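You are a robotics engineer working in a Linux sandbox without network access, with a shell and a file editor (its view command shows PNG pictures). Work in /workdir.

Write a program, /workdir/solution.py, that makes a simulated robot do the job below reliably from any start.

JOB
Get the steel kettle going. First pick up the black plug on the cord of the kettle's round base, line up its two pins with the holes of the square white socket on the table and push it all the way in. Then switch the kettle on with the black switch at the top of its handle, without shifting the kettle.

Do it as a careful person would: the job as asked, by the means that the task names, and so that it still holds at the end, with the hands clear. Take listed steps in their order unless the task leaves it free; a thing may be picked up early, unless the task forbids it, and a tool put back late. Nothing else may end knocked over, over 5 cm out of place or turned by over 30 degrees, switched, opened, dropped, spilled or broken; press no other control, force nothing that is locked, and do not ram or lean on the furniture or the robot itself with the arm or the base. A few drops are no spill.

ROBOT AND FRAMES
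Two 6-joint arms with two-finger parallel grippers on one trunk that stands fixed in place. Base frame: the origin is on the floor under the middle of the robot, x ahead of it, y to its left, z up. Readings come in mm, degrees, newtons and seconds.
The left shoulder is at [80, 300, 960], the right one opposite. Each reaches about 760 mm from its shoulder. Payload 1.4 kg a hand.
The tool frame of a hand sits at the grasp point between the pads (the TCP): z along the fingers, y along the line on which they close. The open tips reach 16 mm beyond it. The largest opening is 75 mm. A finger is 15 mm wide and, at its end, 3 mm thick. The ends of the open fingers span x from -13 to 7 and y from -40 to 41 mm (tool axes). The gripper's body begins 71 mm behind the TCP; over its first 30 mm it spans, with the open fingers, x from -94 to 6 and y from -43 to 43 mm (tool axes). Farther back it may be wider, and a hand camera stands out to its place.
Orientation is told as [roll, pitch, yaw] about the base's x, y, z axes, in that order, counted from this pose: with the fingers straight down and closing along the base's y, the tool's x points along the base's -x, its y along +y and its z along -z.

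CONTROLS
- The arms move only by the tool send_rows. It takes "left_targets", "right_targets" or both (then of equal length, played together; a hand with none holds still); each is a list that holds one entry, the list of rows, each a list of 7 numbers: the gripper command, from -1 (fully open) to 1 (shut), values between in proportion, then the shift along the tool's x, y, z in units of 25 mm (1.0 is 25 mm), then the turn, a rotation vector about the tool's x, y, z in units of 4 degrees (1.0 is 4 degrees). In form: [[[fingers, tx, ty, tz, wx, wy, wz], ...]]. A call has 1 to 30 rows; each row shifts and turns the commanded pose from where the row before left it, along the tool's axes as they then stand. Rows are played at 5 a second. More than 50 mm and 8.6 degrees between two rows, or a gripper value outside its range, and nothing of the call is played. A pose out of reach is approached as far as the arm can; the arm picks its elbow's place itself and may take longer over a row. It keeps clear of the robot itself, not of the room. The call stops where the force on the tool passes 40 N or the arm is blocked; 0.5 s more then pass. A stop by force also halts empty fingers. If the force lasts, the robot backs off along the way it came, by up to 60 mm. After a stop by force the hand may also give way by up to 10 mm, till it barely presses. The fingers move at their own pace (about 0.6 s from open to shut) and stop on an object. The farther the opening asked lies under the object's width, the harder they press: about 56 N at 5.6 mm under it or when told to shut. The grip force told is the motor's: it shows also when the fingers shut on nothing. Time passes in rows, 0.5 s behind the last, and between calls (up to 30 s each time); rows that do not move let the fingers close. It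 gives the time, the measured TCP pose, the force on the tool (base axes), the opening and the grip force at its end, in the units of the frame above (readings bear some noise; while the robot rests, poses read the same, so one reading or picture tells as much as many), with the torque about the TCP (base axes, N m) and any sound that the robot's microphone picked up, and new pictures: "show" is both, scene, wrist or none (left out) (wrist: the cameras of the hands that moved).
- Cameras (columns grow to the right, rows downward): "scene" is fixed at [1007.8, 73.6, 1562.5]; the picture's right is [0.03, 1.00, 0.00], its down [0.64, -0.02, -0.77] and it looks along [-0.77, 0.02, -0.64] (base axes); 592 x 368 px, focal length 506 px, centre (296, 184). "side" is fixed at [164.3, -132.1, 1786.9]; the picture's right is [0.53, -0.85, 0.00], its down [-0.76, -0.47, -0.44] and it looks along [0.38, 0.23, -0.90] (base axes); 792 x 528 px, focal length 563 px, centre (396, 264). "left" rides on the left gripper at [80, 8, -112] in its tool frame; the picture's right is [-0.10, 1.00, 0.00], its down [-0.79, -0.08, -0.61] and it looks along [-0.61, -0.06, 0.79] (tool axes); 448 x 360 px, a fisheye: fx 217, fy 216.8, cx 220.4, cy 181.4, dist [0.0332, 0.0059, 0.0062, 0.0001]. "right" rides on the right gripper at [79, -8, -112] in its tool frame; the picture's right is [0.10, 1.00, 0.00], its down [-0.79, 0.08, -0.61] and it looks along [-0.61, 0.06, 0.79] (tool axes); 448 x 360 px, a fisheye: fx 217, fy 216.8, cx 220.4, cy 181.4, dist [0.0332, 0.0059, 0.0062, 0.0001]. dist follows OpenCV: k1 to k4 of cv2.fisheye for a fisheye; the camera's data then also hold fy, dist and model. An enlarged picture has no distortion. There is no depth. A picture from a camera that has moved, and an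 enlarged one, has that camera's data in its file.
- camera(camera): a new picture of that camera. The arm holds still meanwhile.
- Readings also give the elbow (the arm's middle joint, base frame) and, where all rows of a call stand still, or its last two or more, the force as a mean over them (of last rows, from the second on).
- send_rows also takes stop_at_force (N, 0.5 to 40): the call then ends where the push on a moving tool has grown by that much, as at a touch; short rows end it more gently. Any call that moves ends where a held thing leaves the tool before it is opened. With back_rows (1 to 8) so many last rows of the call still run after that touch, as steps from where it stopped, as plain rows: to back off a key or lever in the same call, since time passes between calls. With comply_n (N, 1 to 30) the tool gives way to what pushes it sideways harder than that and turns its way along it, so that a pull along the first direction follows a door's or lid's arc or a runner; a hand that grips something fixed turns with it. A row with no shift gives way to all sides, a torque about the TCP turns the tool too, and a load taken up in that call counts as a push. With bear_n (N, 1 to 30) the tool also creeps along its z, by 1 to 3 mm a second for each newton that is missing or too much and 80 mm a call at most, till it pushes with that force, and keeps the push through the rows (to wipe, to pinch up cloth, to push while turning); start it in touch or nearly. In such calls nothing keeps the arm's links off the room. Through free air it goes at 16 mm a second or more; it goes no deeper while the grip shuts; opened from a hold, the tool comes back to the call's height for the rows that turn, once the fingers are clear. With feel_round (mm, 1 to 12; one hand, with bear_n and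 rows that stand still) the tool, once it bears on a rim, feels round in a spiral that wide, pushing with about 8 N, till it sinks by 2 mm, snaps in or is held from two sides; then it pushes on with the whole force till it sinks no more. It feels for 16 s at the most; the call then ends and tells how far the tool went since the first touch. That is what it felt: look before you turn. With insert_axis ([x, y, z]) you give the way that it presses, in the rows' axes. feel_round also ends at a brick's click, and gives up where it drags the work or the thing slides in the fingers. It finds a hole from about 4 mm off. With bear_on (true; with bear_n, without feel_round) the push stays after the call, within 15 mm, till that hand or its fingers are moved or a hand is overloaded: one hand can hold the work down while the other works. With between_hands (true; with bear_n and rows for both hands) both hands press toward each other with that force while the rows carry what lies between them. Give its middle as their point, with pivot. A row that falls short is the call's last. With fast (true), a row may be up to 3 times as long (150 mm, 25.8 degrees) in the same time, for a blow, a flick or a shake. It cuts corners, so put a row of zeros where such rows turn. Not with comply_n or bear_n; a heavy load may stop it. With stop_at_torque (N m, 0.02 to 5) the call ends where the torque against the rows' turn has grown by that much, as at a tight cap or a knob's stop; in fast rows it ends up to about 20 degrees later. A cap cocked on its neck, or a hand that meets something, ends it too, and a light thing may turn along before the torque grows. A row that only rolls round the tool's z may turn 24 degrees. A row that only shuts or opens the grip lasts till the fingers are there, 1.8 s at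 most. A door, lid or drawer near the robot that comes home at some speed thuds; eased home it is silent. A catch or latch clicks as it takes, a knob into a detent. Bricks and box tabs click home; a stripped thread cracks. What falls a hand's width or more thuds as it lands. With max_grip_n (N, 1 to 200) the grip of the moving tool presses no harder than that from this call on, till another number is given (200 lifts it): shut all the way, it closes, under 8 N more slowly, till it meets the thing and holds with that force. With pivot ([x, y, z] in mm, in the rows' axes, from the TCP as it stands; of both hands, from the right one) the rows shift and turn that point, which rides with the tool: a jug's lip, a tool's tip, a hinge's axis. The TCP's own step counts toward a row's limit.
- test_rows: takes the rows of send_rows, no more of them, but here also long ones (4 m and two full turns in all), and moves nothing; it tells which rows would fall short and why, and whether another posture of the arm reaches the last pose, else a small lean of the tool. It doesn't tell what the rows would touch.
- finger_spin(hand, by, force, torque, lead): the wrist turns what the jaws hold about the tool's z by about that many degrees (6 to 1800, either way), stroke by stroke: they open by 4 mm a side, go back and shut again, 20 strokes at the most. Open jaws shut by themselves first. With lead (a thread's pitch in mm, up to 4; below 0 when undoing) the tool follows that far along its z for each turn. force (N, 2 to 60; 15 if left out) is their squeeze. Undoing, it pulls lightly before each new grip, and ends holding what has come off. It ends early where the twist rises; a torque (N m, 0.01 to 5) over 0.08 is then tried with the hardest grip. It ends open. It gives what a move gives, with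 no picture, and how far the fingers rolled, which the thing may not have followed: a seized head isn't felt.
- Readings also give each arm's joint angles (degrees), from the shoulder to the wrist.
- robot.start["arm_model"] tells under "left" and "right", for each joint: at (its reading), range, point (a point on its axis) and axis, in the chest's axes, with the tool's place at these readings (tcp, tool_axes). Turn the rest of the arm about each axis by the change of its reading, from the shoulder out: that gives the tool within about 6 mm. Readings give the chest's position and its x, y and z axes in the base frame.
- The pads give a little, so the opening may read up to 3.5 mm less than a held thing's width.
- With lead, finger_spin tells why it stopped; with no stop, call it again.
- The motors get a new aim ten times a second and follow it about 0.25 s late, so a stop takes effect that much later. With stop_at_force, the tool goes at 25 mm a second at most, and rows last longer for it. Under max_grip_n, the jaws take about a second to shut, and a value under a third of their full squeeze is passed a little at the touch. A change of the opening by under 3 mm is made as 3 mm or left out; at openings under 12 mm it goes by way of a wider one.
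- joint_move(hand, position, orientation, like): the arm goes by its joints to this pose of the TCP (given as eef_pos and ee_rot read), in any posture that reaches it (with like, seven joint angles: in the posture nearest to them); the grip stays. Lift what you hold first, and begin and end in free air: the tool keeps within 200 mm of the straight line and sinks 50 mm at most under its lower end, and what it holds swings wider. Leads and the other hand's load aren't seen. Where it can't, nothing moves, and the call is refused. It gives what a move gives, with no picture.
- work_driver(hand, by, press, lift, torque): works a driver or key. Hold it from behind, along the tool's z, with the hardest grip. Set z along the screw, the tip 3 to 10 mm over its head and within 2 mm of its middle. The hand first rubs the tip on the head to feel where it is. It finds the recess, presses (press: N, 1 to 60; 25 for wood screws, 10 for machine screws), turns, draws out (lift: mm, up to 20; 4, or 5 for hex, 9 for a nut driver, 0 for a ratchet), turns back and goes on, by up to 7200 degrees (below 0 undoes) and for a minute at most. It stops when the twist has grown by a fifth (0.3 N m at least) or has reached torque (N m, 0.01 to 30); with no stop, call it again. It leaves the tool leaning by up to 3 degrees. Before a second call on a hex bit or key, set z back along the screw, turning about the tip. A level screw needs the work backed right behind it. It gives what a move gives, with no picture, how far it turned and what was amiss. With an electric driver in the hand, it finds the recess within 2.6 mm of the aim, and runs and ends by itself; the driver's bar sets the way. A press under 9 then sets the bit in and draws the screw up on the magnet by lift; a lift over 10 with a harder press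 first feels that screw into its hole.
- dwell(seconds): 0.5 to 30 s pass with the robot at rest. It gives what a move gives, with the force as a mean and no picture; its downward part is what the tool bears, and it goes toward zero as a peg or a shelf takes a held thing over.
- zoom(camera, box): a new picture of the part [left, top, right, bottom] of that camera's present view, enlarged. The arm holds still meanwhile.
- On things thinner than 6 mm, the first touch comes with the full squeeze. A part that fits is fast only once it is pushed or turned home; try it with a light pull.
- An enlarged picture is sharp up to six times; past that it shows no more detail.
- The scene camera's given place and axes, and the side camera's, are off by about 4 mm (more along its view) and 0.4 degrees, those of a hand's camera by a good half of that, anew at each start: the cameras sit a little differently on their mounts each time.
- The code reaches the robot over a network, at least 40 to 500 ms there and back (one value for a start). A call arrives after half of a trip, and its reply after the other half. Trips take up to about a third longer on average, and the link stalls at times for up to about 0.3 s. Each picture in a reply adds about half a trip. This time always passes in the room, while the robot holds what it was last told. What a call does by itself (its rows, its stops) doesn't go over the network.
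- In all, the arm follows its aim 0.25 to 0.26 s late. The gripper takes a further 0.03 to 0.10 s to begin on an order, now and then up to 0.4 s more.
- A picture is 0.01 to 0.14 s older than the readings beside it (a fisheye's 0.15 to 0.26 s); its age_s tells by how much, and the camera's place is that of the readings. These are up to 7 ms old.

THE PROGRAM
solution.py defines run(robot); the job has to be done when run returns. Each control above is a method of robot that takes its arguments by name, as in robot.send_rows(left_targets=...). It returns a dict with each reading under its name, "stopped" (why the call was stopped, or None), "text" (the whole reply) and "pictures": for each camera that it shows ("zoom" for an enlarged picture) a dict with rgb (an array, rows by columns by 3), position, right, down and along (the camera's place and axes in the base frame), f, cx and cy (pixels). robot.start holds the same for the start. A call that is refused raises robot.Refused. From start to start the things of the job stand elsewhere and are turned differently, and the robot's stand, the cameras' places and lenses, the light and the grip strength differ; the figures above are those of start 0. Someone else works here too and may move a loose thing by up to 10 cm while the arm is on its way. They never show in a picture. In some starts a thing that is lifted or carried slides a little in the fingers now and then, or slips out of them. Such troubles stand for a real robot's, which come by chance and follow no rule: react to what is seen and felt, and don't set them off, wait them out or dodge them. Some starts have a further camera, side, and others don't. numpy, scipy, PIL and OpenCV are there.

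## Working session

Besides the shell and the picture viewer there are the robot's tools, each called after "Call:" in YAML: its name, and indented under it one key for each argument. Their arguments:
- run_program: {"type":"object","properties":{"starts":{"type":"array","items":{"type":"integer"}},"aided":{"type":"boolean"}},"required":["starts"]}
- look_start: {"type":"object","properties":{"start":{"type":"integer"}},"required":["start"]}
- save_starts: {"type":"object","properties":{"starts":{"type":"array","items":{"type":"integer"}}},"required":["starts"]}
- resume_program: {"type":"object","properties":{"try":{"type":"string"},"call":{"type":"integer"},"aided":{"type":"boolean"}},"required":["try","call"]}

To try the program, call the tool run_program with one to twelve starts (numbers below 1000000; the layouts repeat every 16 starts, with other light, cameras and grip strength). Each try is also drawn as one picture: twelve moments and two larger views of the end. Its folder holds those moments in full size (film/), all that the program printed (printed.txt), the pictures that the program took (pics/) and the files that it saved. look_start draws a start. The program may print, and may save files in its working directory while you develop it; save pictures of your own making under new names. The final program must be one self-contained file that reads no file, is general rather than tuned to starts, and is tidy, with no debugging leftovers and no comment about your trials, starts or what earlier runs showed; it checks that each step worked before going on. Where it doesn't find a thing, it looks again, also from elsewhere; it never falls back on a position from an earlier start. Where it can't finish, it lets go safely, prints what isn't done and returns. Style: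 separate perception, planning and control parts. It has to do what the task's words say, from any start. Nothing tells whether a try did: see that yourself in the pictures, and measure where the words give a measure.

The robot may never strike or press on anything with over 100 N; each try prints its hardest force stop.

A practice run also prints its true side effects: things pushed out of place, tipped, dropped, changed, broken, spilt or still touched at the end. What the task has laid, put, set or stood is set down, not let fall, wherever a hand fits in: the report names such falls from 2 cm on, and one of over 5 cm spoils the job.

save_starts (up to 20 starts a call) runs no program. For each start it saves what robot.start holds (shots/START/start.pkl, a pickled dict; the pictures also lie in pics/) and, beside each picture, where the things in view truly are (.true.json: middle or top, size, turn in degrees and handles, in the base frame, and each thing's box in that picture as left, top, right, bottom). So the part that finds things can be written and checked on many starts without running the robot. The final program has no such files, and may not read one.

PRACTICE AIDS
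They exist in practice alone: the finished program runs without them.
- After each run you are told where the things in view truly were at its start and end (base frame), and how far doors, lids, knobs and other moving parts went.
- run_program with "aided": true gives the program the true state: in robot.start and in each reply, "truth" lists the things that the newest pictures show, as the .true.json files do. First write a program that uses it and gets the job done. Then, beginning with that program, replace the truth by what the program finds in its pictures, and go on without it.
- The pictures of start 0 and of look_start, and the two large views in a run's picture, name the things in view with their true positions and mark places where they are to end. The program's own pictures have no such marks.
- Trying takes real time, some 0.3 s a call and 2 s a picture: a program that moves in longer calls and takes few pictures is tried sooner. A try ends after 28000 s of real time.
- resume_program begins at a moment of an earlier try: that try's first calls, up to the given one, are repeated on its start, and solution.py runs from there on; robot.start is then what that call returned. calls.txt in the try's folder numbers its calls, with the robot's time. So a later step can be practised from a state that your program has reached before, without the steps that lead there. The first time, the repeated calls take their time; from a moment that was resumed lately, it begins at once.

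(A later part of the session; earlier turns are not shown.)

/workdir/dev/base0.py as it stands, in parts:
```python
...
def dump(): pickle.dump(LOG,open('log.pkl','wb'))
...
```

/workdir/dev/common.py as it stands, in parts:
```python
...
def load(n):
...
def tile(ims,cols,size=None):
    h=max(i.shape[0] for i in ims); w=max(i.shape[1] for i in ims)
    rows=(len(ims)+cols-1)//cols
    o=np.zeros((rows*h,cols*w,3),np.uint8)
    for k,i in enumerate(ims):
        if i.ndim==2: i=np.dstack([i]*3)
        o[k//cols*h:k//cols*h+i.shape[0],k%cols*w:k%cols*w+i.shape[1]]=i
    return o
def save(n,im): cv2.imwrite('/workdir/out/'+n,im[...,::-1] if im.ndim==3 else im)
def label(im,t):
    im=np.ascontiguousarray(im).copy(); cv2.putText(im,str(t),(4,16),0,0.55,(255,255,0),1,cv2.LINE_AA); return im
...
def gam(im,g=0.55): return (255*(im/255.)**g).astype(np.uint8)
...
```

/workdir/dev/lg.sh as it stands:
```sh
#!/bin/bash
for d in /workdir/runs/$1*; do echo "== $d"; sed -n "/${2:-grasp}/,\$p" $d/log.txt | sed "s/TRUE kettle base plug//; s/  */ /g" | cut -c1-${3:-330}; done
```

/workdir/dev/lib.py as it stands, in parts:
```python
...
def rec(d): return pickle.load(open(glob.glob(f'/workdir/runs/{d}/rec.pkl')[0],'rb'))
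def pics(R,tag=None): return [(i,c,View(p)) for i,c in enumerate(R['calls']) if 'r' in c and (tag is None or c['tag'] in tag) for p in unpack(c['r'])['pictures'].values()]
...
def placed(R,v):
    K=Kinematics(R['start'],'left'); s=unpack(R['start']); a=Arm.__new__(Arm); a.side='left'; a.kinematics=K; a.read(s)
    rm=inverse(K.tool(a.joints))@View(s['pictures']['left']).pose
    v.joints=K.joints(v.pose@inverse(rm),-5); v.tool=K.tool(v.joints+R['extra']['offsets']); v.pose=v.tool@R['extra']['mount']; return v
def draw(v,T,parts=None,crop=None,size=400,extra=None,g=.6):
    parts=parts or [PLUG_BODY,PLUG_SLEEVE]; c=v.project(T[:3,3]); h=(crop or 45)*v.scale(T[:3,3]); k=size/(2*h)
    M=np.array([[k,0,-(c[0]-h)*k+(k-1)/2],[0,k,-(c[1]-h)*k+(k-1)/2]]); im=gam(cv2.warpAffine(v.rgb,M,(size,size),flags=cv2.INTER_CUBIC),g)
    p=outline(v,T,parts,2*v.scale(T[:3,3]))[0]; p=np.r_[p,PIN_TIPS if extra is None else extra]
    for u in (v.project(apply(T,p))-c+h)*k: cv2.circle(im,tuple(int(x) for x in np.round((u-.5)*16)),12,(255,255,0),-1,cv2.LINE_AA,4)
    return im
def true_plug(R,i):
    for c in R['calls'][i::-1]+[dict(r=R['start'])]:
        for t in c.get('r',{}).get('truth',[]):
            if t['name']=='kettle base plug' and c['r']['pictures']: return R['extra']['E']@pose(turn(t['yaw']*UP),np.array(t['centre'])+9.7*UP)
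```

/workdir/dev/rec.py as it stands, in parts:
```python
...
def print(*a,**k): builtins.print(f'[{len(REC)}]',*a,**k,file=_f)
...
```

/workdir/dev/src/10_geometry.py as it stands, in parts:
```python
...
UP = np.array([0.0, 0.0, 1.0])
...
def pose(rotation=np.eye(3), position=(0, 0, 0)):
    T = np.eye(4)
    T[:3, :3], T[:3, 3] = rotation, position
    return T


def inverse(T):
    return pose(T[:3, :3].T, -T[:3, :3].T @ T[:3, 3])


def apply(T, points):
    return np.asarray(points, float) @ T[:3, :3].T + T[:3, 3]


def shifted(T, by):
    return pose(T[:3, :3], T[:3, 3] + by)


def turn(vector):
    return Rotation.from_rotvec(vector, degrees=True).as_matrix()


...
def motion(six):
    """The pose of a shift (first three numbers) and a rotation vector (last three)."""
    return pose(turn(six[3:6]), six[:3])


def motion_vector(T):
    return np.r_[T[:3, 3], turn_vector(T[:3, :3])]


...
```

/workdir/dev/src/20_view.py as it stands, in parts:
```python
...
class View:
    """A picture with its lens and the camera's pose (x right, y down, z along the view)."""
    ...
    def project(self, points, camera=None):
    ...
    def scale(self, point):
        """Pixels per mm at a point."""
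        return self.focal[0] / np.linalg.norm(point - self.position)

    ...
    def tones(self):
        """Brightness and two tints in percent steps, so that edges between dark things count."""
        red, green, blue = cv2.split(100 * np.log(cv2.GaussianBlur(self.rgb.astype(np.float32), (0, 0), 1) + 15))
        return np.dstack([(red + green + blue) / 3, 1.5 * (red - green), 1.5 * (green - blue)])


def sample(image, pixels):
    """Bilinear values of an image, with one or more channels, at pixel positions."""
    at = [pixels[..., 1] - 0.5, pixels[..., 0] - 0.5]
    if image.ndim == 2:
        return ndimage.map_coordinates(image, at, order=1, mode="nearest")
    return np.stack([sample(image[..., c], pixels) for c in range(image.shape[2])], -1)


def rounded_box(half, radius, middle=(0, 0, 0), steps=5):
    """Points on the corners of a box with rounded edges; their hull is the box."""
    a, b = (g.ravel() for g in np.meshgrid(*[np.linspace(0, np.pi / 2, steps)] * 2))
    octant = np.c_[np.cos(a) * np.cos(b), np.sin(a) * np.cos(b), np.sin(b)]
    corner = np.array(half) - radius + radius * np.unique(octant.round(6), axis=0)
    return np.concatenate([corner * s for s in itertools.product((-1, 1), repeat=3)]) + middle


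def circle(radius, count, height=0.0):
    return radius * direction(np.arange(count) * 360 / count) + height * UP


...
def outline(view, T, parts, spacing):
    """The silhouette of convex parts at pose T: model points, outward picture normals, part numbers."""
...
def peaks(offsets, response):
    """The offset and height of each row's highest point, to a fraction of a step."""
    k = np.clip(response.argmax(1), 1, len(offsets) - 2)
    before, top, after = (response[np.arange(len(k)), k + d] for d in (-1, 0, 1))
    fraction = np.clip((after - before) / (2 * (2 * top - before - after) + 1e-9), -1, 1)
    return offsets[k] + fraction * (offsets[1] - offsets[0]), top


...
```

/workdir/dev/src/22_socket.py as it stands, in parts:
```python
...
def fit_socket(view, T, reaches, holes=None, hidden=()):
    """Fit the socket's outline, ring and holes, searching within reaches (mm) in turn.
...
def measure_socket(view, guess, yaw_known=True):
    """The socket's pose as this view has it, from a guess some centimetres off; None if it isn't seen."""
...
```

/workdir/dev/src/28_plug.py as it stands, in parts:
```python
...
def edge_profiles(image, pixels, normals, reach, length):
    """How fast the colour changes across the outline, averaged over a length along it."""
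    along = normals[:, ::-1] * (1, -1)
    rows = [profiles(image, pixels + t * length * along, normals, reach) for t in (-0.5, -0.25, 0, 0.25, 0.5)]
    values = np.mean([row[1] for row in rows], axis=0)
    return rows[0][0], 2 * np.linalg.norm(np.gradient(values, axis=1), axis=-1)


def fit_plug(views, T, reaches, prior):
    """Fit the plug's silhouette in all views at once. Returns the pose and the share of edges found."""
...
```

```bash
cd /workdir/dev; ./lg.sh 010_start7 "down tool" 190 | grep -v "TRUE kettle switch.*'now': -0.0"; ./lg.sh 010_start8 "peck" 190 | grep -v "TRUE kettle switch.*'now': -0.0"
```

```text
== /workdir/runs/010_start7
[33] down tool [408.21 187.05 763.02] F [0. 1.6 2. ] lag [-0.42 0.71 -0.1 -0.04 -0.24 -0.21] open 60.1
[38] settled tool [408.48 189.71 760.05] F [ 3.8 -0.8 -1.5] lag [-0.43 -0.63 0.32 -0.4 0.03 -0.52] open 60.1
[38] [407.36 189.42 759.24]
[40] shut tool [408.68 189.22 759.75] F [ 1.8 -0.69 -0.15] lag [-0.5 -0.65 0.16 0.01 0.02 -0.54] open 35.1
[42] lift tool [400.48 189.82 822.06] F [-0.1 0.1 -2.6] lag [-0.27 -0.36 -1.22 0.6 -0.15 -0.24] open 35.1
[43] {'centre': [406.0, 188.0, 804.0], 'yaw': -131.0, 'tilt': 2}
[43] carry gap 32.3685012013044
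[44] carried tool [457.18 -29.79 830.21] F [-6. 5.9 -0.9] lag [ 0.37 0.19 -0.57 -1.52 -0.64 0.48] open 35.1
[45] {'centre': [463.0, -29.0, 809.0], 'yaw': -135.0, 'tilt': 3}
[51] over tool [460.59 -39.86 805.08] F [-0.1 0.1 -2. ] lag [-0.28 -0.82 -0.92 -1. -1.21 0.07] open 35.1
[68] step [2, 0, 0] [ 1.17 -0.95 0.36 0.38 0.21 0.11] [0.12 0.62 0.17 0.18 0.3 0.19]
[69] step [2, 0, 0] [-2.18 0.77 -1.17 -0.38 -0.06 0.2 ] [0.12 0.64 0.17 0.36 0.14 0.19]
[70] step [2, 0, 0] [ 0.98 1.03 0.91 -0.18 -0.07 0.38] [0.12 0.64 0.15 0.36 0.21 0.19]
[71] step [2, 0, 0] [ 2.79 -2.49 1.3 0.39 0.41 0.11] [0.06 0.6 0.26 0.34 0.21 0.18]
[73] step [-1, 0, 0] [ 1.06 1.05 0.41 -0.2 0.22 -0.24] [0.05 0.64 0.26 0.4 0.13 0.18]
[74] step [-1, 0, 0] [ 1.39 -0.08 0.46 -0.06 0.22 0.02] [0.05 0.64 0.21 0.4 0.17 0.18]
[75] step [-1, 0, 0] [-1.03 1.05 -0.51 -0.07 -0.08 -0.15] [0.05 0.64 0.15 0.4 0.17 0.18]
[76] step [-1, 0, 0] [-1.94 -0.28 -0.25 0.12 -0.29 0.03] [0.05 0.64 0.25 0.4 0.17 0.18]
[78] step [0, 2, 0] [ 1.09 0.47 1.74 -0.06 0.32 0.02] [0.05 0.64 0.25 0.4 0.14 0.18]
[79] step [0, 2, 0] [ 0.14 -0.08 0.22 -0.07 0.12 0.02] [0.05 0.64 0.25 0.4 0.18 0.18]
[81] step [0, -1, 0] [ 3.17 0.05 2.01 -0.06 0.22 0.02] [0.06 0.62 0.5 0.4 0.18 0.18]
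[82] step [0, -1, 0] [ 0.13 -0.22 -1.35 0.14 0.21 0.02] [0.06 0.58 0.5 0.2 0.18 0.18]
[83] step [0, -1, 0] [ 1.68 1.25 0.54 -0.17 0.13 0.02] [0.06 0.6 0.36 0.15 0.12 0.18]
[84] step [0, -1, 0] [ 1.64 -0.15 -0.46 -0.11 0.33 0.11] [0.05 0.6 0.42 0.15 0.19 0.18]
[86] step [0, 0, 1] [ 0.21 -0.01 0.2 0.13 0.01 0.03] [0.05 0.6 0.42 0.15 0.19 0.18]
[88] step [0, 0, -2] [ 1.36 -0.29 -0.07 0.02 0.02 0.2 ] [0.05 0.6 0.21 0.15 0.19 0.18]
[89] step [0, 0, -2] [ 1.37 0.97 -0.07 -0.06 0.01 -0.33] [0.05 0.6 0.41 0.26 0.19 0.11]
[90] step [0, 0, -2] [-3.64 -0.2 -1.84 -0.09 -0.48 0.03] [0.05 0.6 0.41 0.26 0.19 0.13]
[91] step [0, 0, -2] [ 1.89 -0.86 -0.59 0.24 0.41 0.02] [0.06 0.6 0.37 0.26 0.11 0.13]
[93] step [0, 0, -2] [ 1.76 -0.02 1.94 0.09 0.31 -0.07] [0.06 0.6 0.37 0.3 0.15 0.13]
[94] step [0, 0, -2] [-1.59 -0.15 1.35 0.06 -0.28 0.12] [0.05 0.71 0.37 0.3 0.15 0.13]
[95] step [0, 0, -2] [ 1.56 0.2 0.47 -0.12 0.23 0.11] [0.06 0.71 0.37 0.29 0.15 0.13]
[96] step [0, 0, -2] [-1.83 -0.5 -1.11 0.17 -0.09 0.12] [0.06 0.71 0.19 0.29 0.11 0.13]
[98] {'centre': [466.0, -39.0, 782.0], 'yaw': -135.0, 'tilt': 2}
[104] {'centre': [466.0, -41.0, 781.0], 'yaw': -135.0, 'tilt': 2}
[110] {'centre': [468.0, -44.0, 783.0], 'yaw': -135.0, 'tilt': 2}
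[121] peck 0 0 tool [460.51 -42.46 794.81] F [-1.5 0.7 1.3] lag [-0.11 1.38 0.02 1.26 -0.88 -0.2 ] open 35.1
[121] [-0.61 0.01 -7. ]
[124] push 6 tool [460.11 -42.46 791.63] F [-5.6 3.7 4.5] lag [-0.09 1.99 0.92 1.59 -0.83 -0.11] open 35.1
[124] [ 0.75 -0.72 -10.19 -0.01 -0.19 -0.23]
[126] push 9 tool [459.7 -42.15 786.05] F [-0.5 0.1 7.6] lag [-0.11 2.88 1.35 3.28 -0.95 -0.2 ] open 35.1
[126] [ 0.83 -1.24 -15.77 -0.11 -0.19 -0.23]
[128] push 12 tool [459.7 -41.55 784.07] F [-5.4 4.2 11.5] lag [-0.06 4.23 2.43 3.75 -0.95 -0.23] open 35.1
[128] [ 0.4 -1.69 -17.77 -0.31 -0.2 -0.13]
[130] push 15 tool [459.2 -41.75 782.77] F [-0.1 -0.2 15.1] lag [-0.15 5.51 2.83 5.24 -0.83 -0.15] open 35.1
[130] [ 0.9 -1.91 -19.06 -0.31 -0.2 -0.23]
[132] push 18 tool [457.7 -41.44 781.29] F [-2.3 2.2 18. ] lag [-0.19 6.52 3.72 5.97 -0.86 -0.14] open 35.1
[132] [ 1.75 -3.24 -20.57 -0.71 -0.22 -0.33]
[134] push 22 tool [456.21 -41.44 779.22] F [-2.7 4.2 21.8] lag [-0.19 7.87 4.63 7.67 -0.85 -0.17] open 35.1
[134] [ 2.83 -4.36 -22.67 -1.11 -0.33 -0.37]
[136] NOTE None ['heard: snap']
[136] push 26 tool [453.8 -39.93 772.97] F [-3.3 4.3 24.5] lag [-0.12 9.01 5.12 9.64 -0.86 0.07] open 35.3
[136] [ 3.5 -7.23 -28.96 -1.8 -0.45 -0.51]
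[138] push 30 tool [451.89 -38.53 767.21] F [ 2.4 -1.3 29.6] lag [-0.07 10.55 5.83 11.52 -0.84 -0.01] open 35.1
[138] [ 3.89 -9.65 -34.75 -2.29 -0.65 -0.5 ]
[141] relaxed tool [460.5 -42.46 781.07] F [-2. 1.1 1.5] lag [ 0.07 0.12 0.18 -0.1 -0.01 -0.03] open 35.1
[142] {'centre': [467.0, -43.0, 760.0], 'yaw': -135.0, 'tilt': 1}
[148] {'centre': [467.0, -43.0, 760.0], 'yaw': -135.0, 'tilt': 1}
[162] press 6 tool [503.78 259.85 952.23] F [ 0.2 -0.2 -0.8] lag [-0.16 -0.39 -0.33 0.12 -0.27 -0.25] open 0.0
[162] [ 0.41 -0.95 6.63]
[165] press 4 tool [502.76 261.43 950.04] F [-0.2 -0.5 -0.8] lag [-0.29 -0.34 -0.26 -0.11 -0.17 -0.11] open 0.0
[165] [-0.61 0.64 4.44]
[168] press 2 tool [502.63 261.24 945.14] F [ 0.2 -1.3 4. ] lag [-0.07 1.18 -0.9 0.39 0.16 0.29] open 0.0
[168] [-0.74 0.44 -0.46]
[170] TRUE kettle switch {'centre': [508.0, 270.0, 922.0], 'now': 0.4}
[171] press 0 tool [503.14 259.93 946.36] F [-2.9 0.6 -1.1] lag [-0.08 0.86 -1.01 0.52 0. 0.09] open 0.0
[171] [-0.23 -0.86 0.76]
[174] press -2 tool [504.64 260.04 945.88] F [ 2.7 -0.9 1.5] lag [-0.08 -0.23 -0.3 -0.04 0.64 -0.55] open 0.0
[174] [ 1.27 -0.76 0.28]
[176] TRUE kettle switch {'centre': [508.0, 270.0, 922.0], 'now': 0.1}
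[177] press -4 tool [505.14 259.84 944.98] F [ 1.2 -0.6 4.6] lag [-0.13 1.55 -0.19 0.24 0.78 -0.4 ] open 0.0
[177] [ 1.77 -0.95 -0.62]
[179] TRUE kettle switch {'centre': [508.0, 270.0, 922.0], 'now': 0.5}
[180] force 1 tool [505.14 260.24 944.59] F [-6.5 0.2 1.7] lag [-0.14 1.77 0.09 0.64 0.47 -0.43] open 0.0
[180] [ 1.77 -0.55 -1. ]
[182] TRUE kettle switch {'centre': [509.0, 270.0, 922.0], 'now': 0.5}
[183] force 2 tool [505.24 260.34 943.99] F [-3.6 0.1 3.6] lag [-0.11 2.13 0.19 1.28 0.54 -0.38] open 0.0
[183] [ 1.87 -0.45 -1.6 ]
[185] TRUE kettle switch {'centre': [509.0, 270.0, 922.0], 'now': 0.6}
[186] force 3 tool [503.91 259.95 937.66] F [-3. -0.6 3.3] lag [-0.17 1.91 0.09 1.82 0.49 -0.38] open 0.0
[186] [ 0.54 -0.84 -7.93]
[188] TRUE kettle switch {'centre': [508.0, 271.0, 917.0], 'now': 12.0}
[201] TRUE kettle switch {'centre': [508.0, 271.0, 917.0], 'now': 12.0}
[201] cpu 2.646826259
== /workdir/runs/010_start8
[123] peck 0 0 tool [463.33 -41.91 795.44] F [-4.2 3.1 2.1] lag [ 0.06 1.13 0.27 1.07 -0.06 -0.18] open 35.2
[123] [ 0.88 -1.6 -7.07]
[126] push 6 tool [463.33 -42.2 794.53] F [ 1.6 -1.6 8. ] lag [ 0. 2.06 1.25 0.55 -0.4 -0.54] open 35.2
[126] [ 0.77 2.05 -7.95 0.6 -0.33 0.06]
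[128] push 9 tool [462.91 -41.98 793.83] F [-5.2 3.1 9.2] lag [ 0.02 3.31 1.64 1.82 -0.27 -0.55] open 35.2
[128] [ 0.91 1.59 -8.66 0.61 -0.41 0.32]
[130] push 12 tool [462.5 -41.47 792.95] F [-0.1 -0.5 11.1] lag [ 0.03 4.34 2.4 2.88 -0.15 -0.4 ] open 35.2
[130] [ 0.83 0.92 -9.55 0.51 -0.41 0.42]
[132] push 15 tool [461.79 -41.36 790.86] F [-3.9 2.6 15. ] lag [-0.02 5.3 2.99 4.27 0. -0.38] open 35.2
[132] [ 1.25 0.32 -11.64 0.41 -0.42 0.42]
[134] push 18 tool [460.81 -42.06 789.89] F [-1.4 0.9 19.6] lag [-0.1 6.33 4.03 5.03 0.15 -0.28] open 35.2
[134] [ 2.45 0.1 -12.63 0.21 -0.43 0.22]
[136] push 22 tool [458.49 -40.63 787.72] F [-1.8 0.6 22. ] lag [-0.03 8.13 3.96 7.05 0.12 -0.36] open 35.2
[136] [ 3.09 -2.6 -14.81 -0.09 -0.45 0.22]
[138] push 26 tool [456.37 -39.2 783.99] F [-2.2 2.1 25.3] lag [-0.01 9.21 5.18 8.66 0.25 -0.22] open 35.2
[138] [ 3.59 -5.18 -18.58 -0.59 -0.48 0.12]
[140] push 30 tool [455.63 -37.7 779.35] F [-5. 3. 29.4] lag [ 0.13 10.33 6.42 10.29 0.46 -0.16] open 35.2
[140] [ 3.07 -6.84 -23.26 -1.08 -0.6 0.08]
[143] relaxed tool [463.02 -42.77 794.81] F [-0.1 -1. 0.3] lag [-0.01 0.16 0.38 -0.33 -0.1 -0.01] open 35.2
[144] {'centre': [469.0, -44.0, 773.0], 'yaw': -135.0, 'tilt': 8}
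[150] {'centre': [468.0, -43.0, 773.0], 'yaw': -135.0, 'tilt': 3}
[166] press 6 tool [500.52 262.38 952.81] F [-1. -0.9 0.9] lag [-0.02 0.13 0.71 -0.5 0.11 0.25] open 0.0
[166] [ 0.67 -0.32 7.75]
[169] press 4 tool [500.51 260.81 950.73] F [1.3 0.3 1.9] lag [-0.25 -0.01 1.29 -0.95 0.02 0. ] open 0.0
[169] [ 0.67 -1.89 5.67]
[172] press 2 tool [499.23 263.08 946.2 ] F [ 4.7 -2.3 0.3] lag [-0.34 -1.07 0.55 -0.31 -0.37 -0.41] open 0.0
[172] [-0.61 0.38 1.14]
[175] press 0 tool [499.34 262.4 943.99] F [-0.6 1.1 -0.1] lag [-0.2 0.06 0.26 -0.18 -0.19 -0.1 ] open 0.0
[175] [-0.51 -0.3 -1.07]
[178] press -2 tool [500.93 262.78 944.5 ] F [4.2 0. 0.2] lag [-0.14 -1.31 1.01 -0.62 0.3 0.28] open 0.0
[178] [ 1.09 0.09 -0.56]
[181] press -4 tool [500.91 262.59 942.39] F [ 2.3 -1.3 4.5] lag [-0.1 0.23 1.01 -0.36 0.39 0.2 ] open 0.0
[181] [ 1.07 -0.11 -2.67]
[183] TRUE kettle switch {'centre': [508.0, 270.0, 921.0], 'now': 0.9}
[184] press -6 tool [501.01 262.59 942.18] F [ 1.9 -0.8 4.8] lag [-0.09 0.47 1.24 -0.34 0.42 0.21] open 0.0
[184] [ 1.16 -0.11 -2.88]
[186] TRUE kettle switch {'centre': [509.0, 270.0, 921.0], 'now': 0.8}
[187] force 1 tool [499.13 263.09 935.6 ] F [ 1.1 -0.1 3.2] lag [-0.02 0.24 0.98 0.24 0.34 0.02] open 0.0
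[187] [-0.71 0.39 -9.46]
[189] TRUE kettle switch {'centre': [508.0, 271.0, 917.0], 'now': 12.0}
[202] TRUE kettle switch {'centre': [508.0, 271.0, 917.0], 'now': 12.0}
[202] cpu 2.515566659
```

```bash
cd /workdir/dev; cat > t.py <<'E'
from lib import *
R=rec('010_start7'); P=[p for p in pics(R,('over','free')) if p[1]['name']=='zoom']+[p for p in pics(R,('peck',)) if p[1]['name']=='zoom'][-4:]+[p for p in pics(R,('push',)) if p[1]['name']=='zoom'][-2:]
P+=[p for p in pics(rec('010_start8'),('push',)) if p[1]['name']=='zoom'][-2:]
ims=[label(gam(cv2.resize(v.rgb,(380,int(380*v.size[1]/v.size[0])),interpolation=cv2.INTER_AREA)[:380],.75),f"{i} {c['tag']}") for i,c,v in P]
save('a.png',tile(ims[:30],5))
E
python3 t.py
```

```text
(no output)
```

View /workdir/out/a.png

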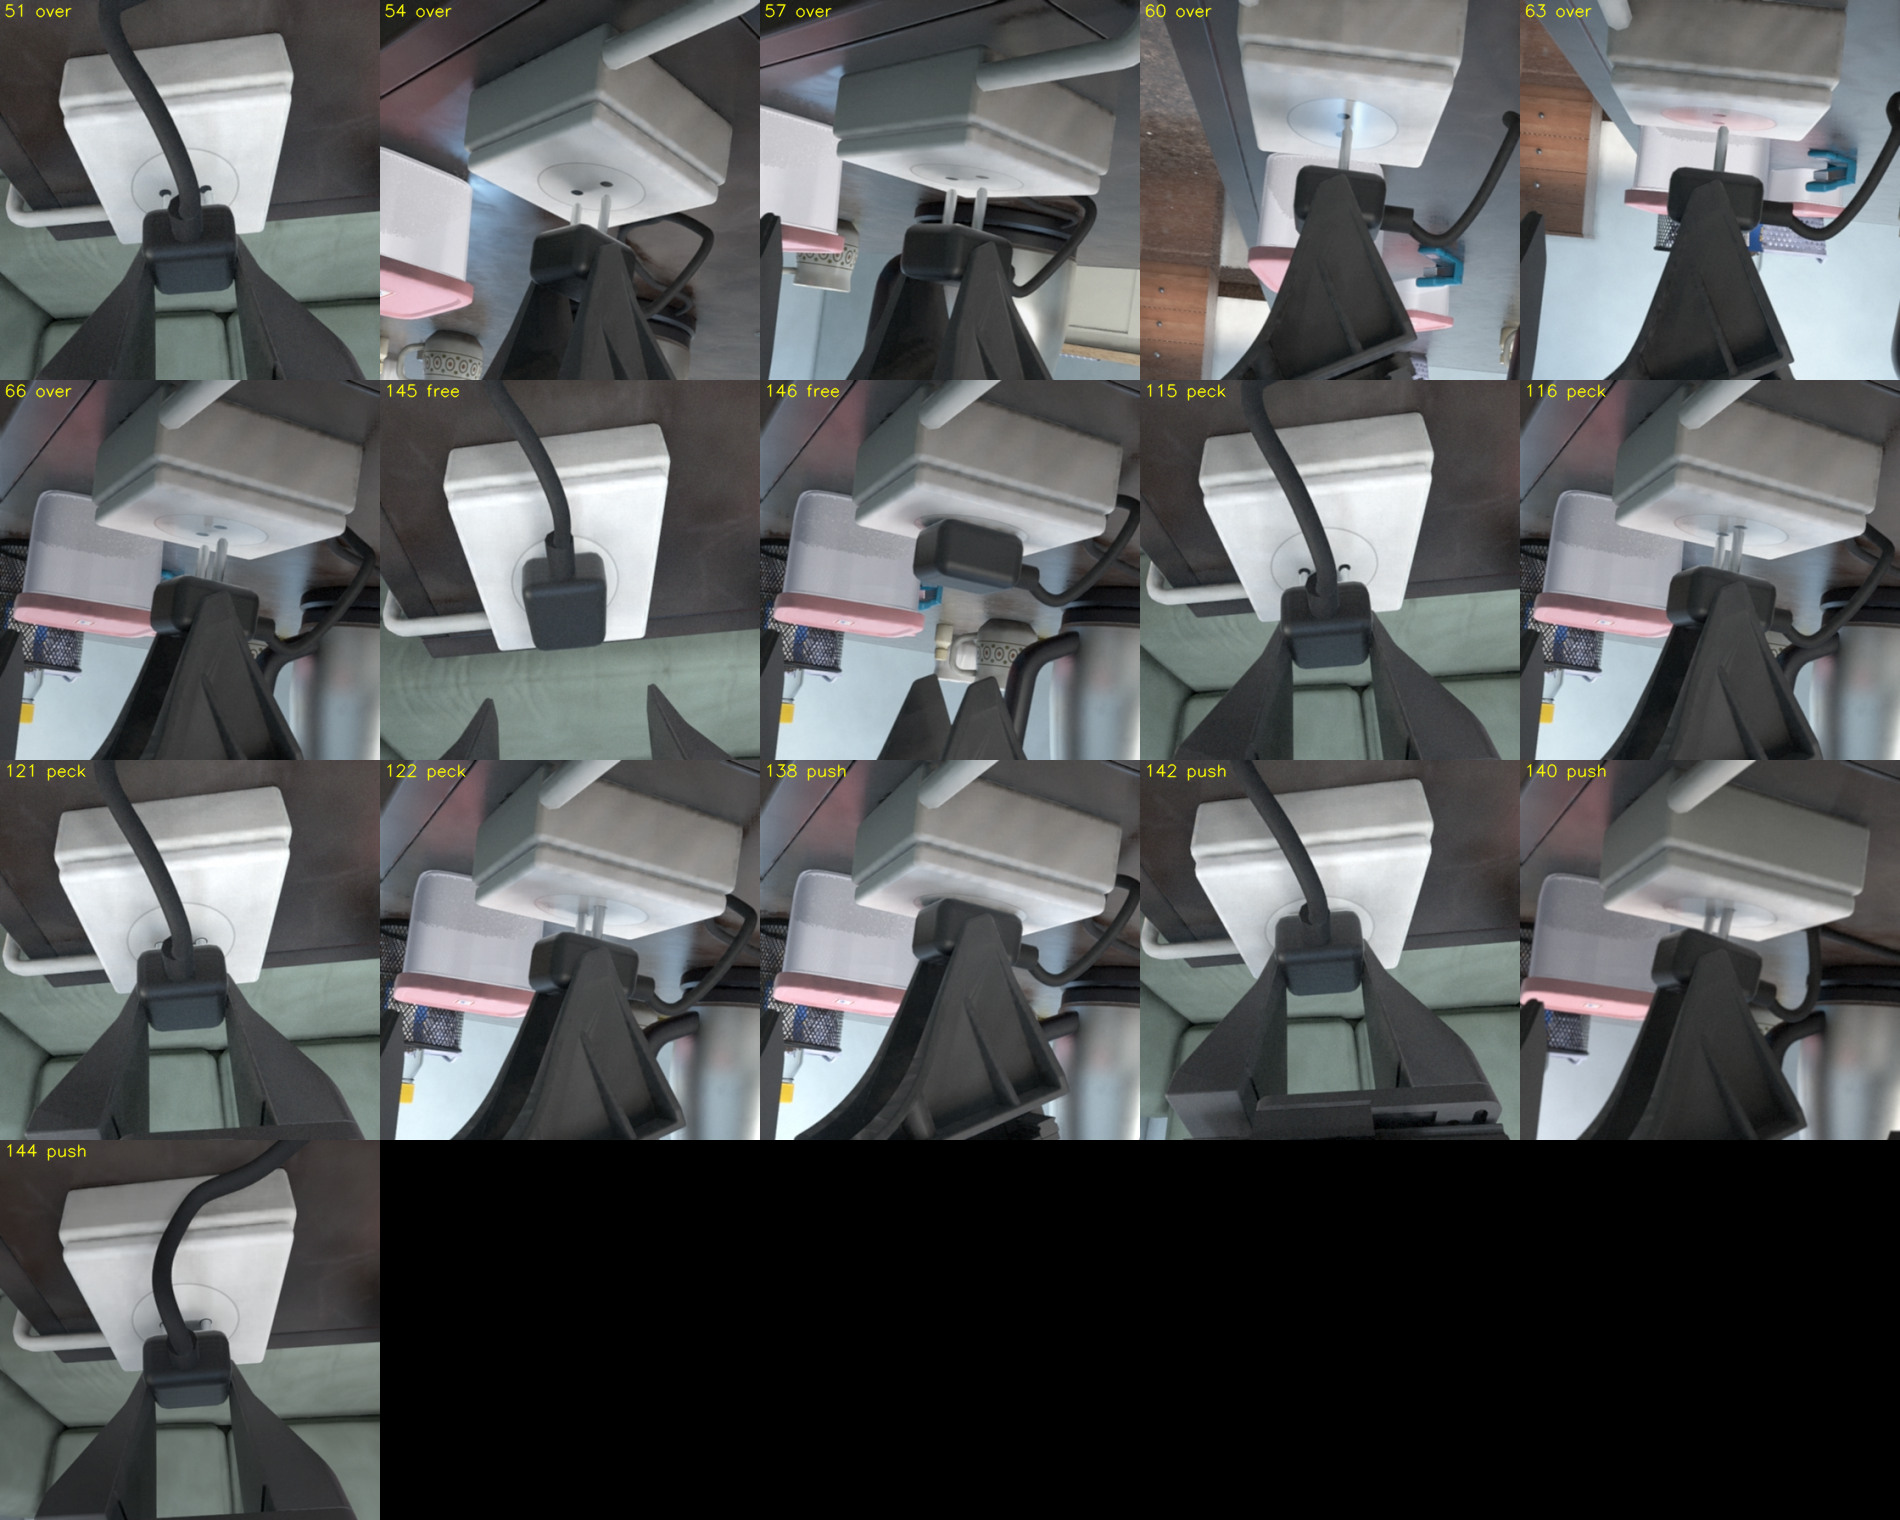

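```bash
cd /workdir/dev; cat >> lib.py <<'E'
def reg(v,G,search=True):
    "re-express view in the socket's frame"
    M=measure_socket(v,G) if search else None
    if M is None:
        best=[]
        for d in (itertools.product((-16,0,16),repeat=2) if search else [(0,0)]):
            T,sh=fit_socket(v,shifted(G,v.pose[:3,:2]@d),(12,8,8,4,4,2,1,1)); T,sh=fit_socket(v,T,(4,2,1,1,.7)); best.append((sh,T))
        sh,M=max(best,key=lambda b:b[0])
    else: sh=1
    v.pose=inverse(M)@v.pose; return M,sh
E
cat > t.py <<'E'
from lib import *
out={}
for d in ('010_start7','010_start8'):
  R=rec(d); S=R['extra']['S']; G=inverse(R['extra']['E'])@S; L=[]; last=None
  for i,c,v in pics(R,('over','steps','peck','push','free')):
    if c['name']!='zoom': continue
    if c['kw']['camera']=='left': v=placed(R,v); v.cal=inverse(S)@v.pose; M,sh=reg(v,S,False)
    else: M,sh=reg(v,G,c['tag']=='over'); G=M
    if sh<.65: print(d,i,c['kw']['camera'],round(sh,2),motion_vector(inverse(S)@M))
    L.append((i,c['tag'],c['kw']['camera'],v.__dict__))
  out[d]=L
pickle.dump(out,open('/tmp/reg.pkl','wb'))
E
python3 t.py; cat > t2.py <<'E'
from lib import *
import lib
D=pickle.load(open('/tmp/reg.pkl','rb'))
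def V(d): v=View.__new__(View); v.__dict__.update(d); return v
def parts(s): return rounded_box(s[:3],s[3]),(np.r_[circle(s[4],16,-s[1]),circle(s[4],16,s[5])][:,[0,2,1]]+s[6]*UP)
s=np.array([18,20,12,5,5,-32,4.]); sets=[]
for d,L in D.items():
    sets+=[[[V(x[3]) for x in L if x[1]=='over'],pose(turn(180*UP),(0,1,38))],[[V(x[3]) for x in L if x[1]=='free'],pose(turn(180*UP),(0,0,12))]]
for reach in (5,4,3,2,1.5,1,1,.7,.7):
    lib.PLUG_BODY,lib.PLUG_SLEEVE=parts(s); M=[]
    for st in sets:
        st[1],sh=fit_plug(st[0],st[1],(reach,reach),None); T=st[1]
        for v in st[0]:
            k=v.scale(T[:3,3]); p,n,o=outline(v,T,list(parts(s)),1.5*k); px=v.project(apply(T,p))
            off,r=edge_profiles(v.tones,px,n,max(reach*k,2),2*k); f,g=peaks(off,r); ok=g>4
            M.append((len(M) and sum(1 for x in sets[:[id(y) for y in sets].index(id(st))]),v,n[ok],o[ok],(px+f[:,None]*n)[ok],k))
    def res(x):
        P=parts(x[:7]); r=[]
        for j,v,n,o,f,k in M:
            T=sets[j][1]@motion(x[7+6*j:13+6*j]); h=[(v.project(apply(T,q))@n.T).max(0) for q in P]
            r.append((np.where(o==0,h[0],h[1])-(f*n).sum(1))/k)
        return np.concatenate(r)
    x=least_squares(res,np.r_[s,np.zeros(24)],loss='cauchy',f_scale=reach/5,max_nfev=8).x; s=x[:7]
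    for j in range(4): sets[j][1]=sets[j][1]@motion(x[7+6*j:13+6*j])
    print(s,np.median(np.abs(res(x))))
lib.PLUG_BODY,lib.PLUG_SLEEVE=parts(s)
for st in sets: print(motion_vector(pose(turn(180*UP))@st[1]))
save('a.png',tile([draw(v,st[1],size=360,crop=42) for st in (sets[0],sets[1],sets[3]) for v in st[0]],5))
E
python3 t2.py
```

```text
010_start7 57 right 0.51 [-60.94 -15.95  -3.11   7.5   20.17  30.8 ]
010_start7 63 right 0.47 [-106.56   -1.64  -13.58    4.51   15.6    31.13]
010_start7 66 right 0.47 [-120.38  -33.91    6.54    6.83   19.45   31.77]
010_start7 116 right 0.52 [-107.97  -36.64    2.18    7.04   19.59   30.02]
010_start7 122 right 0.52 [-114.79  -39.38    4.62    6.85   19.52   28.55]
010_start7 124 right 0.49 [-114.63  -39.28    4.6     6.97   19.47   28.73]
010_start7 126 right 0.51 [-110.7   -38.3     3.13    6.7    19.64   27.25]
010_start7 128 right 0.5 [-118.87  -40.8     6.06    6.61   19.61   26.68]
010_start7 130 right 0.5 [-121.74  -42.44    7.03    6.32   19.81   25.39]
010_start7 132 right 0.5 [-116.91  -41.12    5.25    6.28   19.72   25.3 ]
010_start7 134 right 0.48 [-125.62  -44.2     8.4     6.04   19.77   24.31]
010_start7 136 right 0.48 [-125.05  -45.24    8.17    5.51   19.82   21.16]
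010_start7 138 right 0.52 [-124.7   -45.02    8.02    5.5    19.92   20.89]
010_start7 146 right 0.49 [-125.09  -45.07    8.3     5.55   19.8    21.18]
010_start8 51 right 0.64 [-3.19 -4.47 -5.52  1.22  1.51  0.4 ]
010_start8 54 right 0.31 [34.78 33.06 -2.77  6.51 15.12 20.41]
010_start8 57 right 0.47 [ 64.5   14.09 -24.95   0.64  22.15  -0.07]
010_start8 60 right 0.43 [ 38.86  -5.12 -15.27   0.54   9.81  -1.15]
010_start8 63 right 0.58 [ 67.74  11.86 -18.38   1.25  14.27   2.21]
010_start8 118 right 0.52 [ 71.03  12.94 -19.14   1.73  13.55   4.24]
010_start8 124 right 0.53 [ 67.77  14.91 -18.34   1.52  14.26   3.9 ]
010_start8 126 right 0.49 [ 70.5   15.67 -19.07   1.33  13.7    1.56]
010_start8 128 right 0.57 [ 67.27  13.88 -18.29   1.15  14.34   1.49]
010_start8 130 right 0.45 [ 70.47  16.28 -19.06   1.33  13.68   1.1 ]
010_start8 132 right 0.51 [ 66.84  14.26 -18.17   1.21  14.32   1.71]
010_start8 134 right 0.44 [ 69.8   16.56 -18.88   1.41  13.73   2.08]
010_start8 136 right 0.44 [ 66.57  13.75 -18.15   0.81  14.4   -0.65]
010_start8 138 right 0.4 [ 68.78  14.99 -18.68   0.93  13.92  -0.31]
010_start8 140 right 0.49 [ 66.8   14.7  -18.26   1.25  14.33   1.82]
010_start8 148 right 0.47 [ 70.13  17.77 -18.81   1.19  13.71   1.06]
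[ 17.47  19.21  11.16   4.35   4.7  -33.43   2.05] 1.7759378087691904
[ 17.76  20.18  11.38   6.69   5.36 -32.3    1.54] 1.017987320680613
[ 17.61  19.98  11.4    6.27   5.43 -31.78   0.72] 0.650975596903436
[ 17.69  20.17  11.64   6.64   5.45 -31.77   0.72] 0.5096739338157308
[ 17.74  20.13  11.79   6.78   5.42 -31.8    0.63] 0.4346942693169314
[ 17.8   20.06  11.84   6.89   5.38 -31.68   0.63] 0.3227642576342672
[ 17.8   20.1   11.85   6.88   5.4  -31.88   0.68] 0.3407029686699159
[ 17.72  19.91  11.74   6.53   5.34 -31.79   0.77] 0.2908827661177795
[ 17.72  19.93  11.68   6.54   5.3  -31.92   1.08] 0.3135720847387506
[-1.14 -2.   35.14 -1.65  0.93  1.32]
[ 0.26  0.58 11.74  2.81 -2.52 -0.1 ]
[ 3.1  -3.36 33.84 -5.15  5.02  2.65]
[ 0.56 -6.98 17.71 -3.52 18.61  1.68]
```

View /workdir/out/a.png

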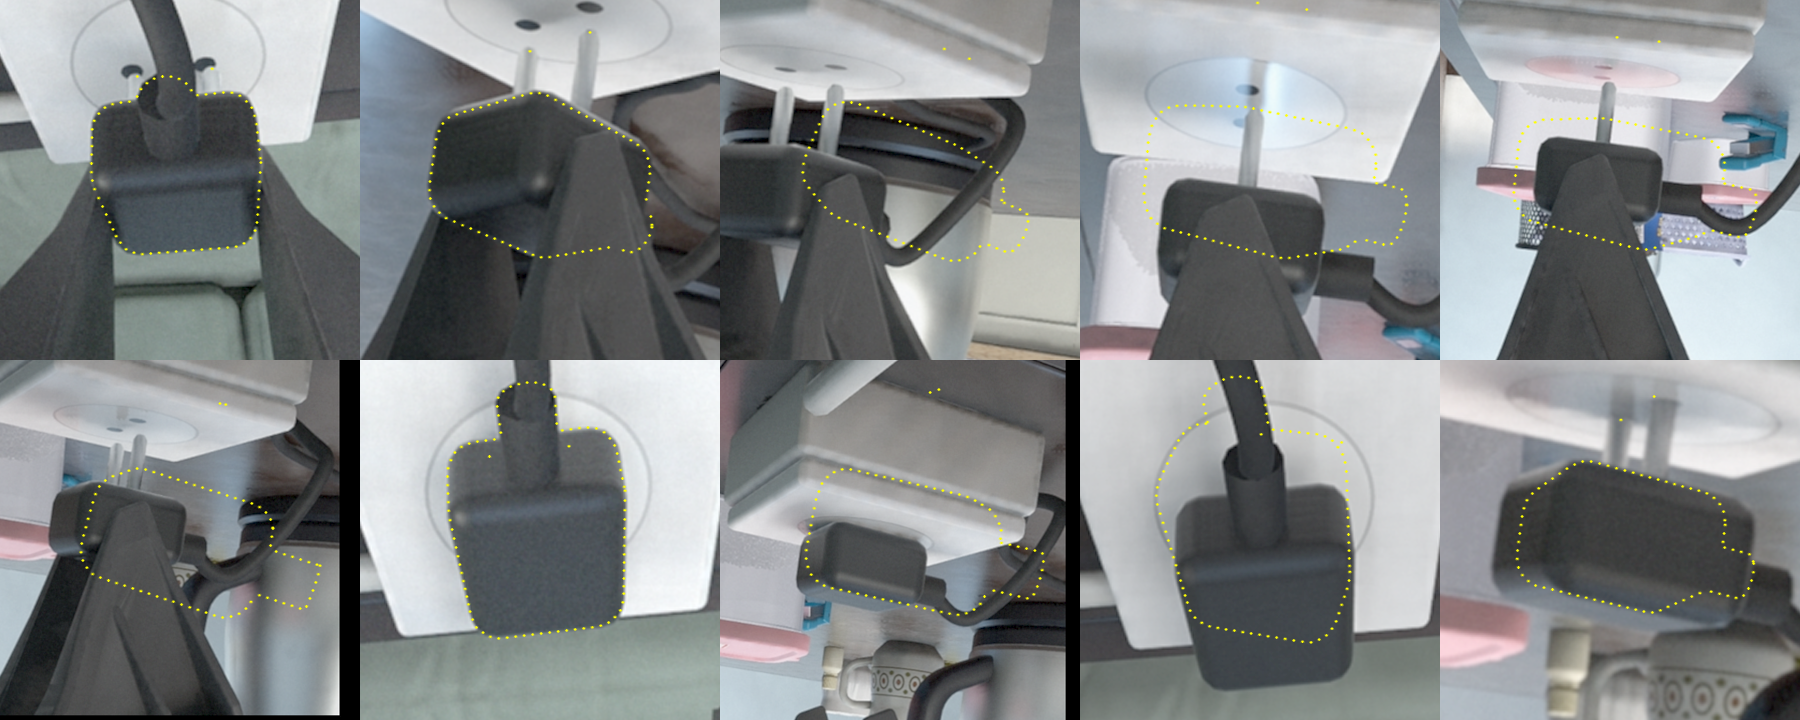

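```bash
cd /workdir/dev; cat > t2.py <<'E'
from lib import *
import lib
def parts(s): return rounded_box(s[:3],s[3]),(np.r_[circle(s[4],16,-s[1]),circle(s[4],16,s[5])][:,[0,2,1]]+s[6]*UP)
s=np.array([18,20,12,6.5,5.3,-32,1.]); sets=[]; lib.PLUG_BODY,lib.PLUG_SLEEVE=parts(s)
def coarse(v,T,R=25):
    k=v.scale(T[:3,3]); p,n,o=outline(v,T,list(parts(s)),3*k); px=v.project(apply(T,p)); g=cv2.GaussianBlur(v.tones[...,0],(0,0),k*.7); G=np.dstack(np.gradient(g)[::-1])*k
    D=np.array(list(itertools.product(np.arange(-R,R+.1,1),repeat=2))); sc=np.tanh((sample(G,px+D[:,None]*k)*n).sum(-1)/6).mean(1); return shifted(T,v.pose[:3,:2]@D[sc.argmax()])
for d in ('010_start7','010_start8'):
  R=rec(d); S=R['extra']['S']; G=inverse(R['extra']['E'])@S
  for i,c,v in pics(R,('over','free','ring')):
    if c['name']!='zoom': continue
    T=pose(turn(180*UP),(0,0,35 if c['tag']=='over' else 12 if d[-1]=='7' else 25))
    if c['tag']=='ring': v=placed(R,v); T=true_plug(R,i)
    elif c['kw']['camera']=='left': v=placed(R,v); reg(v,S,False)
    else: v.pose=inverse(G)@v.pose
    T=coarse(v,T,8 if c['kw']['camera']=='left' else 30); sets.append([v,T,T,(d,i,c['tag'],c['kw']['camera'])])
N=len(sets)
for reach in (3,2,1.5,1,1,.7,.7):
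    lib.PLUG_BODY,lib.PLUG_SLEEVE=parts(s); M=[]
    for j,st in enumerate(sets):
        v=st[0]; st[1],sh=fit_plug([v],st[1],(reach,reach),lambda P:motion_vector(inverse(st[2])@P)/(5,5,5,1,1,1)); T=st[1]
        k=v.scale(T[:3,3]); p,n,o=outline(v,T,list(parts(s)),1.5*k); px=v.project(apply(T,p))
        off,r=edge_profiles(v.tones,px,n,max(reach*k,2),2*k); f,g=peaks(off,r); ok=g>3
        M.append((j,v,n[ok],o[ok],(px+f[:,None]*n)[ok],k))
    def res(x):
        P=parts(x[:7]); r=[(x[:1]-18)*50]
        for j,v,n,o,f,k in M:
            T=sets[j][1]@motion(x[7+6*j:13+6*j]); h=[(v.project(apply(T,q))@n.T).max(0) for q in P]
            r+=[(np.where(o==0,h[0],h[1])-(f*n).sum(1))/k,x[7+6*j:13+6*j]*(.01,.01,.01,.1,.1,.1)]
        return np.concatenate(r)
    x=least_squares(res,np.r_[s,np.zeros(6*N)],loss='cauchy',f_scale=reach/5,max_nfev=5).x; s=x[:7]
    for j in range(N): sets[j][1]=sets[j][1]@motion(x[7+6*j:13+6*j])
    print(s,np.median(np.abs(res(x))))
lib.PLUG_BODY,lib.PLUG_SLEEVE=parts(s)
for st in sets:
    if st[3][3]=='left': print(st[3],motion_vector(inverse(st[2] if st[3][2]=='ring' else pose(turn(180*UP)))@st[1]))
save('a.png',tile([draw(st[0],st[1],size=270,crop=42) for st in sets],7))
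E
python3 t2.py
```

```text
[ 18.    20.05  11.59   6.3    5.31 -33.43   1.79] 0.3112146871763565
[ 17.9   19.92  11.56   5.9    5.29 -33.96   2.16] 0.16638059189022128
[ 17.86  19.89  11.51   5.81   5.29 -34.07   2.36] 0.12844252602989173
[ 17.84  19.88  11.58   5.86   5.28 -34.12   2.4 ] 0.11035736642997925
[ 17.84  19.88  11.59   5.86   5.28 -34.14   2.42] 0.10419678994988699
[ 17.84  19.87  11.61   5.86   5.27 -34.17   2.43] 0.08917113585725184
[ 17.82  19.85  11.6    5.86   5.27 -34.16   2.42] 0.09126373120817456
('010_start7', 24, 'ring', 'left') [ 0.73  0.68  1.82  1.37 -0.61  0.6 ]
('010_start7', 26, 'ring', 'left') [0.61 1.14 1.25 0.79 1.55 0.98]
('010_start7', 51, 'over', 'left') [-0.74  0.06 33.84 -0.35  0.61 -0.25]
('010_start7', 145, 'free', 'left') [ 0.16  1.86 10.48 -0.11  0.23  0.08]
('010_start8', 24, 'ring', 'left') [-0.5   0.73  3.07 -2.16 -0.05 -0.6 ]
('010_start8', 26, 'ring', 'left') [-0.65 -0.04  3.02 -2.48  0.36  1.22]
('010_start8', 28, 'ring', 'left') [ 0.65 -0.56  3.06 -4.41 -0.52  0.63]
('010_start8', 48, 'over', 'left') [ 3.57 -2.2  33.73 -7.95 -0.57 -0.2 ]
('010_start8', 147, 'free', 'left') [-0.48  2.27 24.22 -1.82 -0.98  0.16]
```

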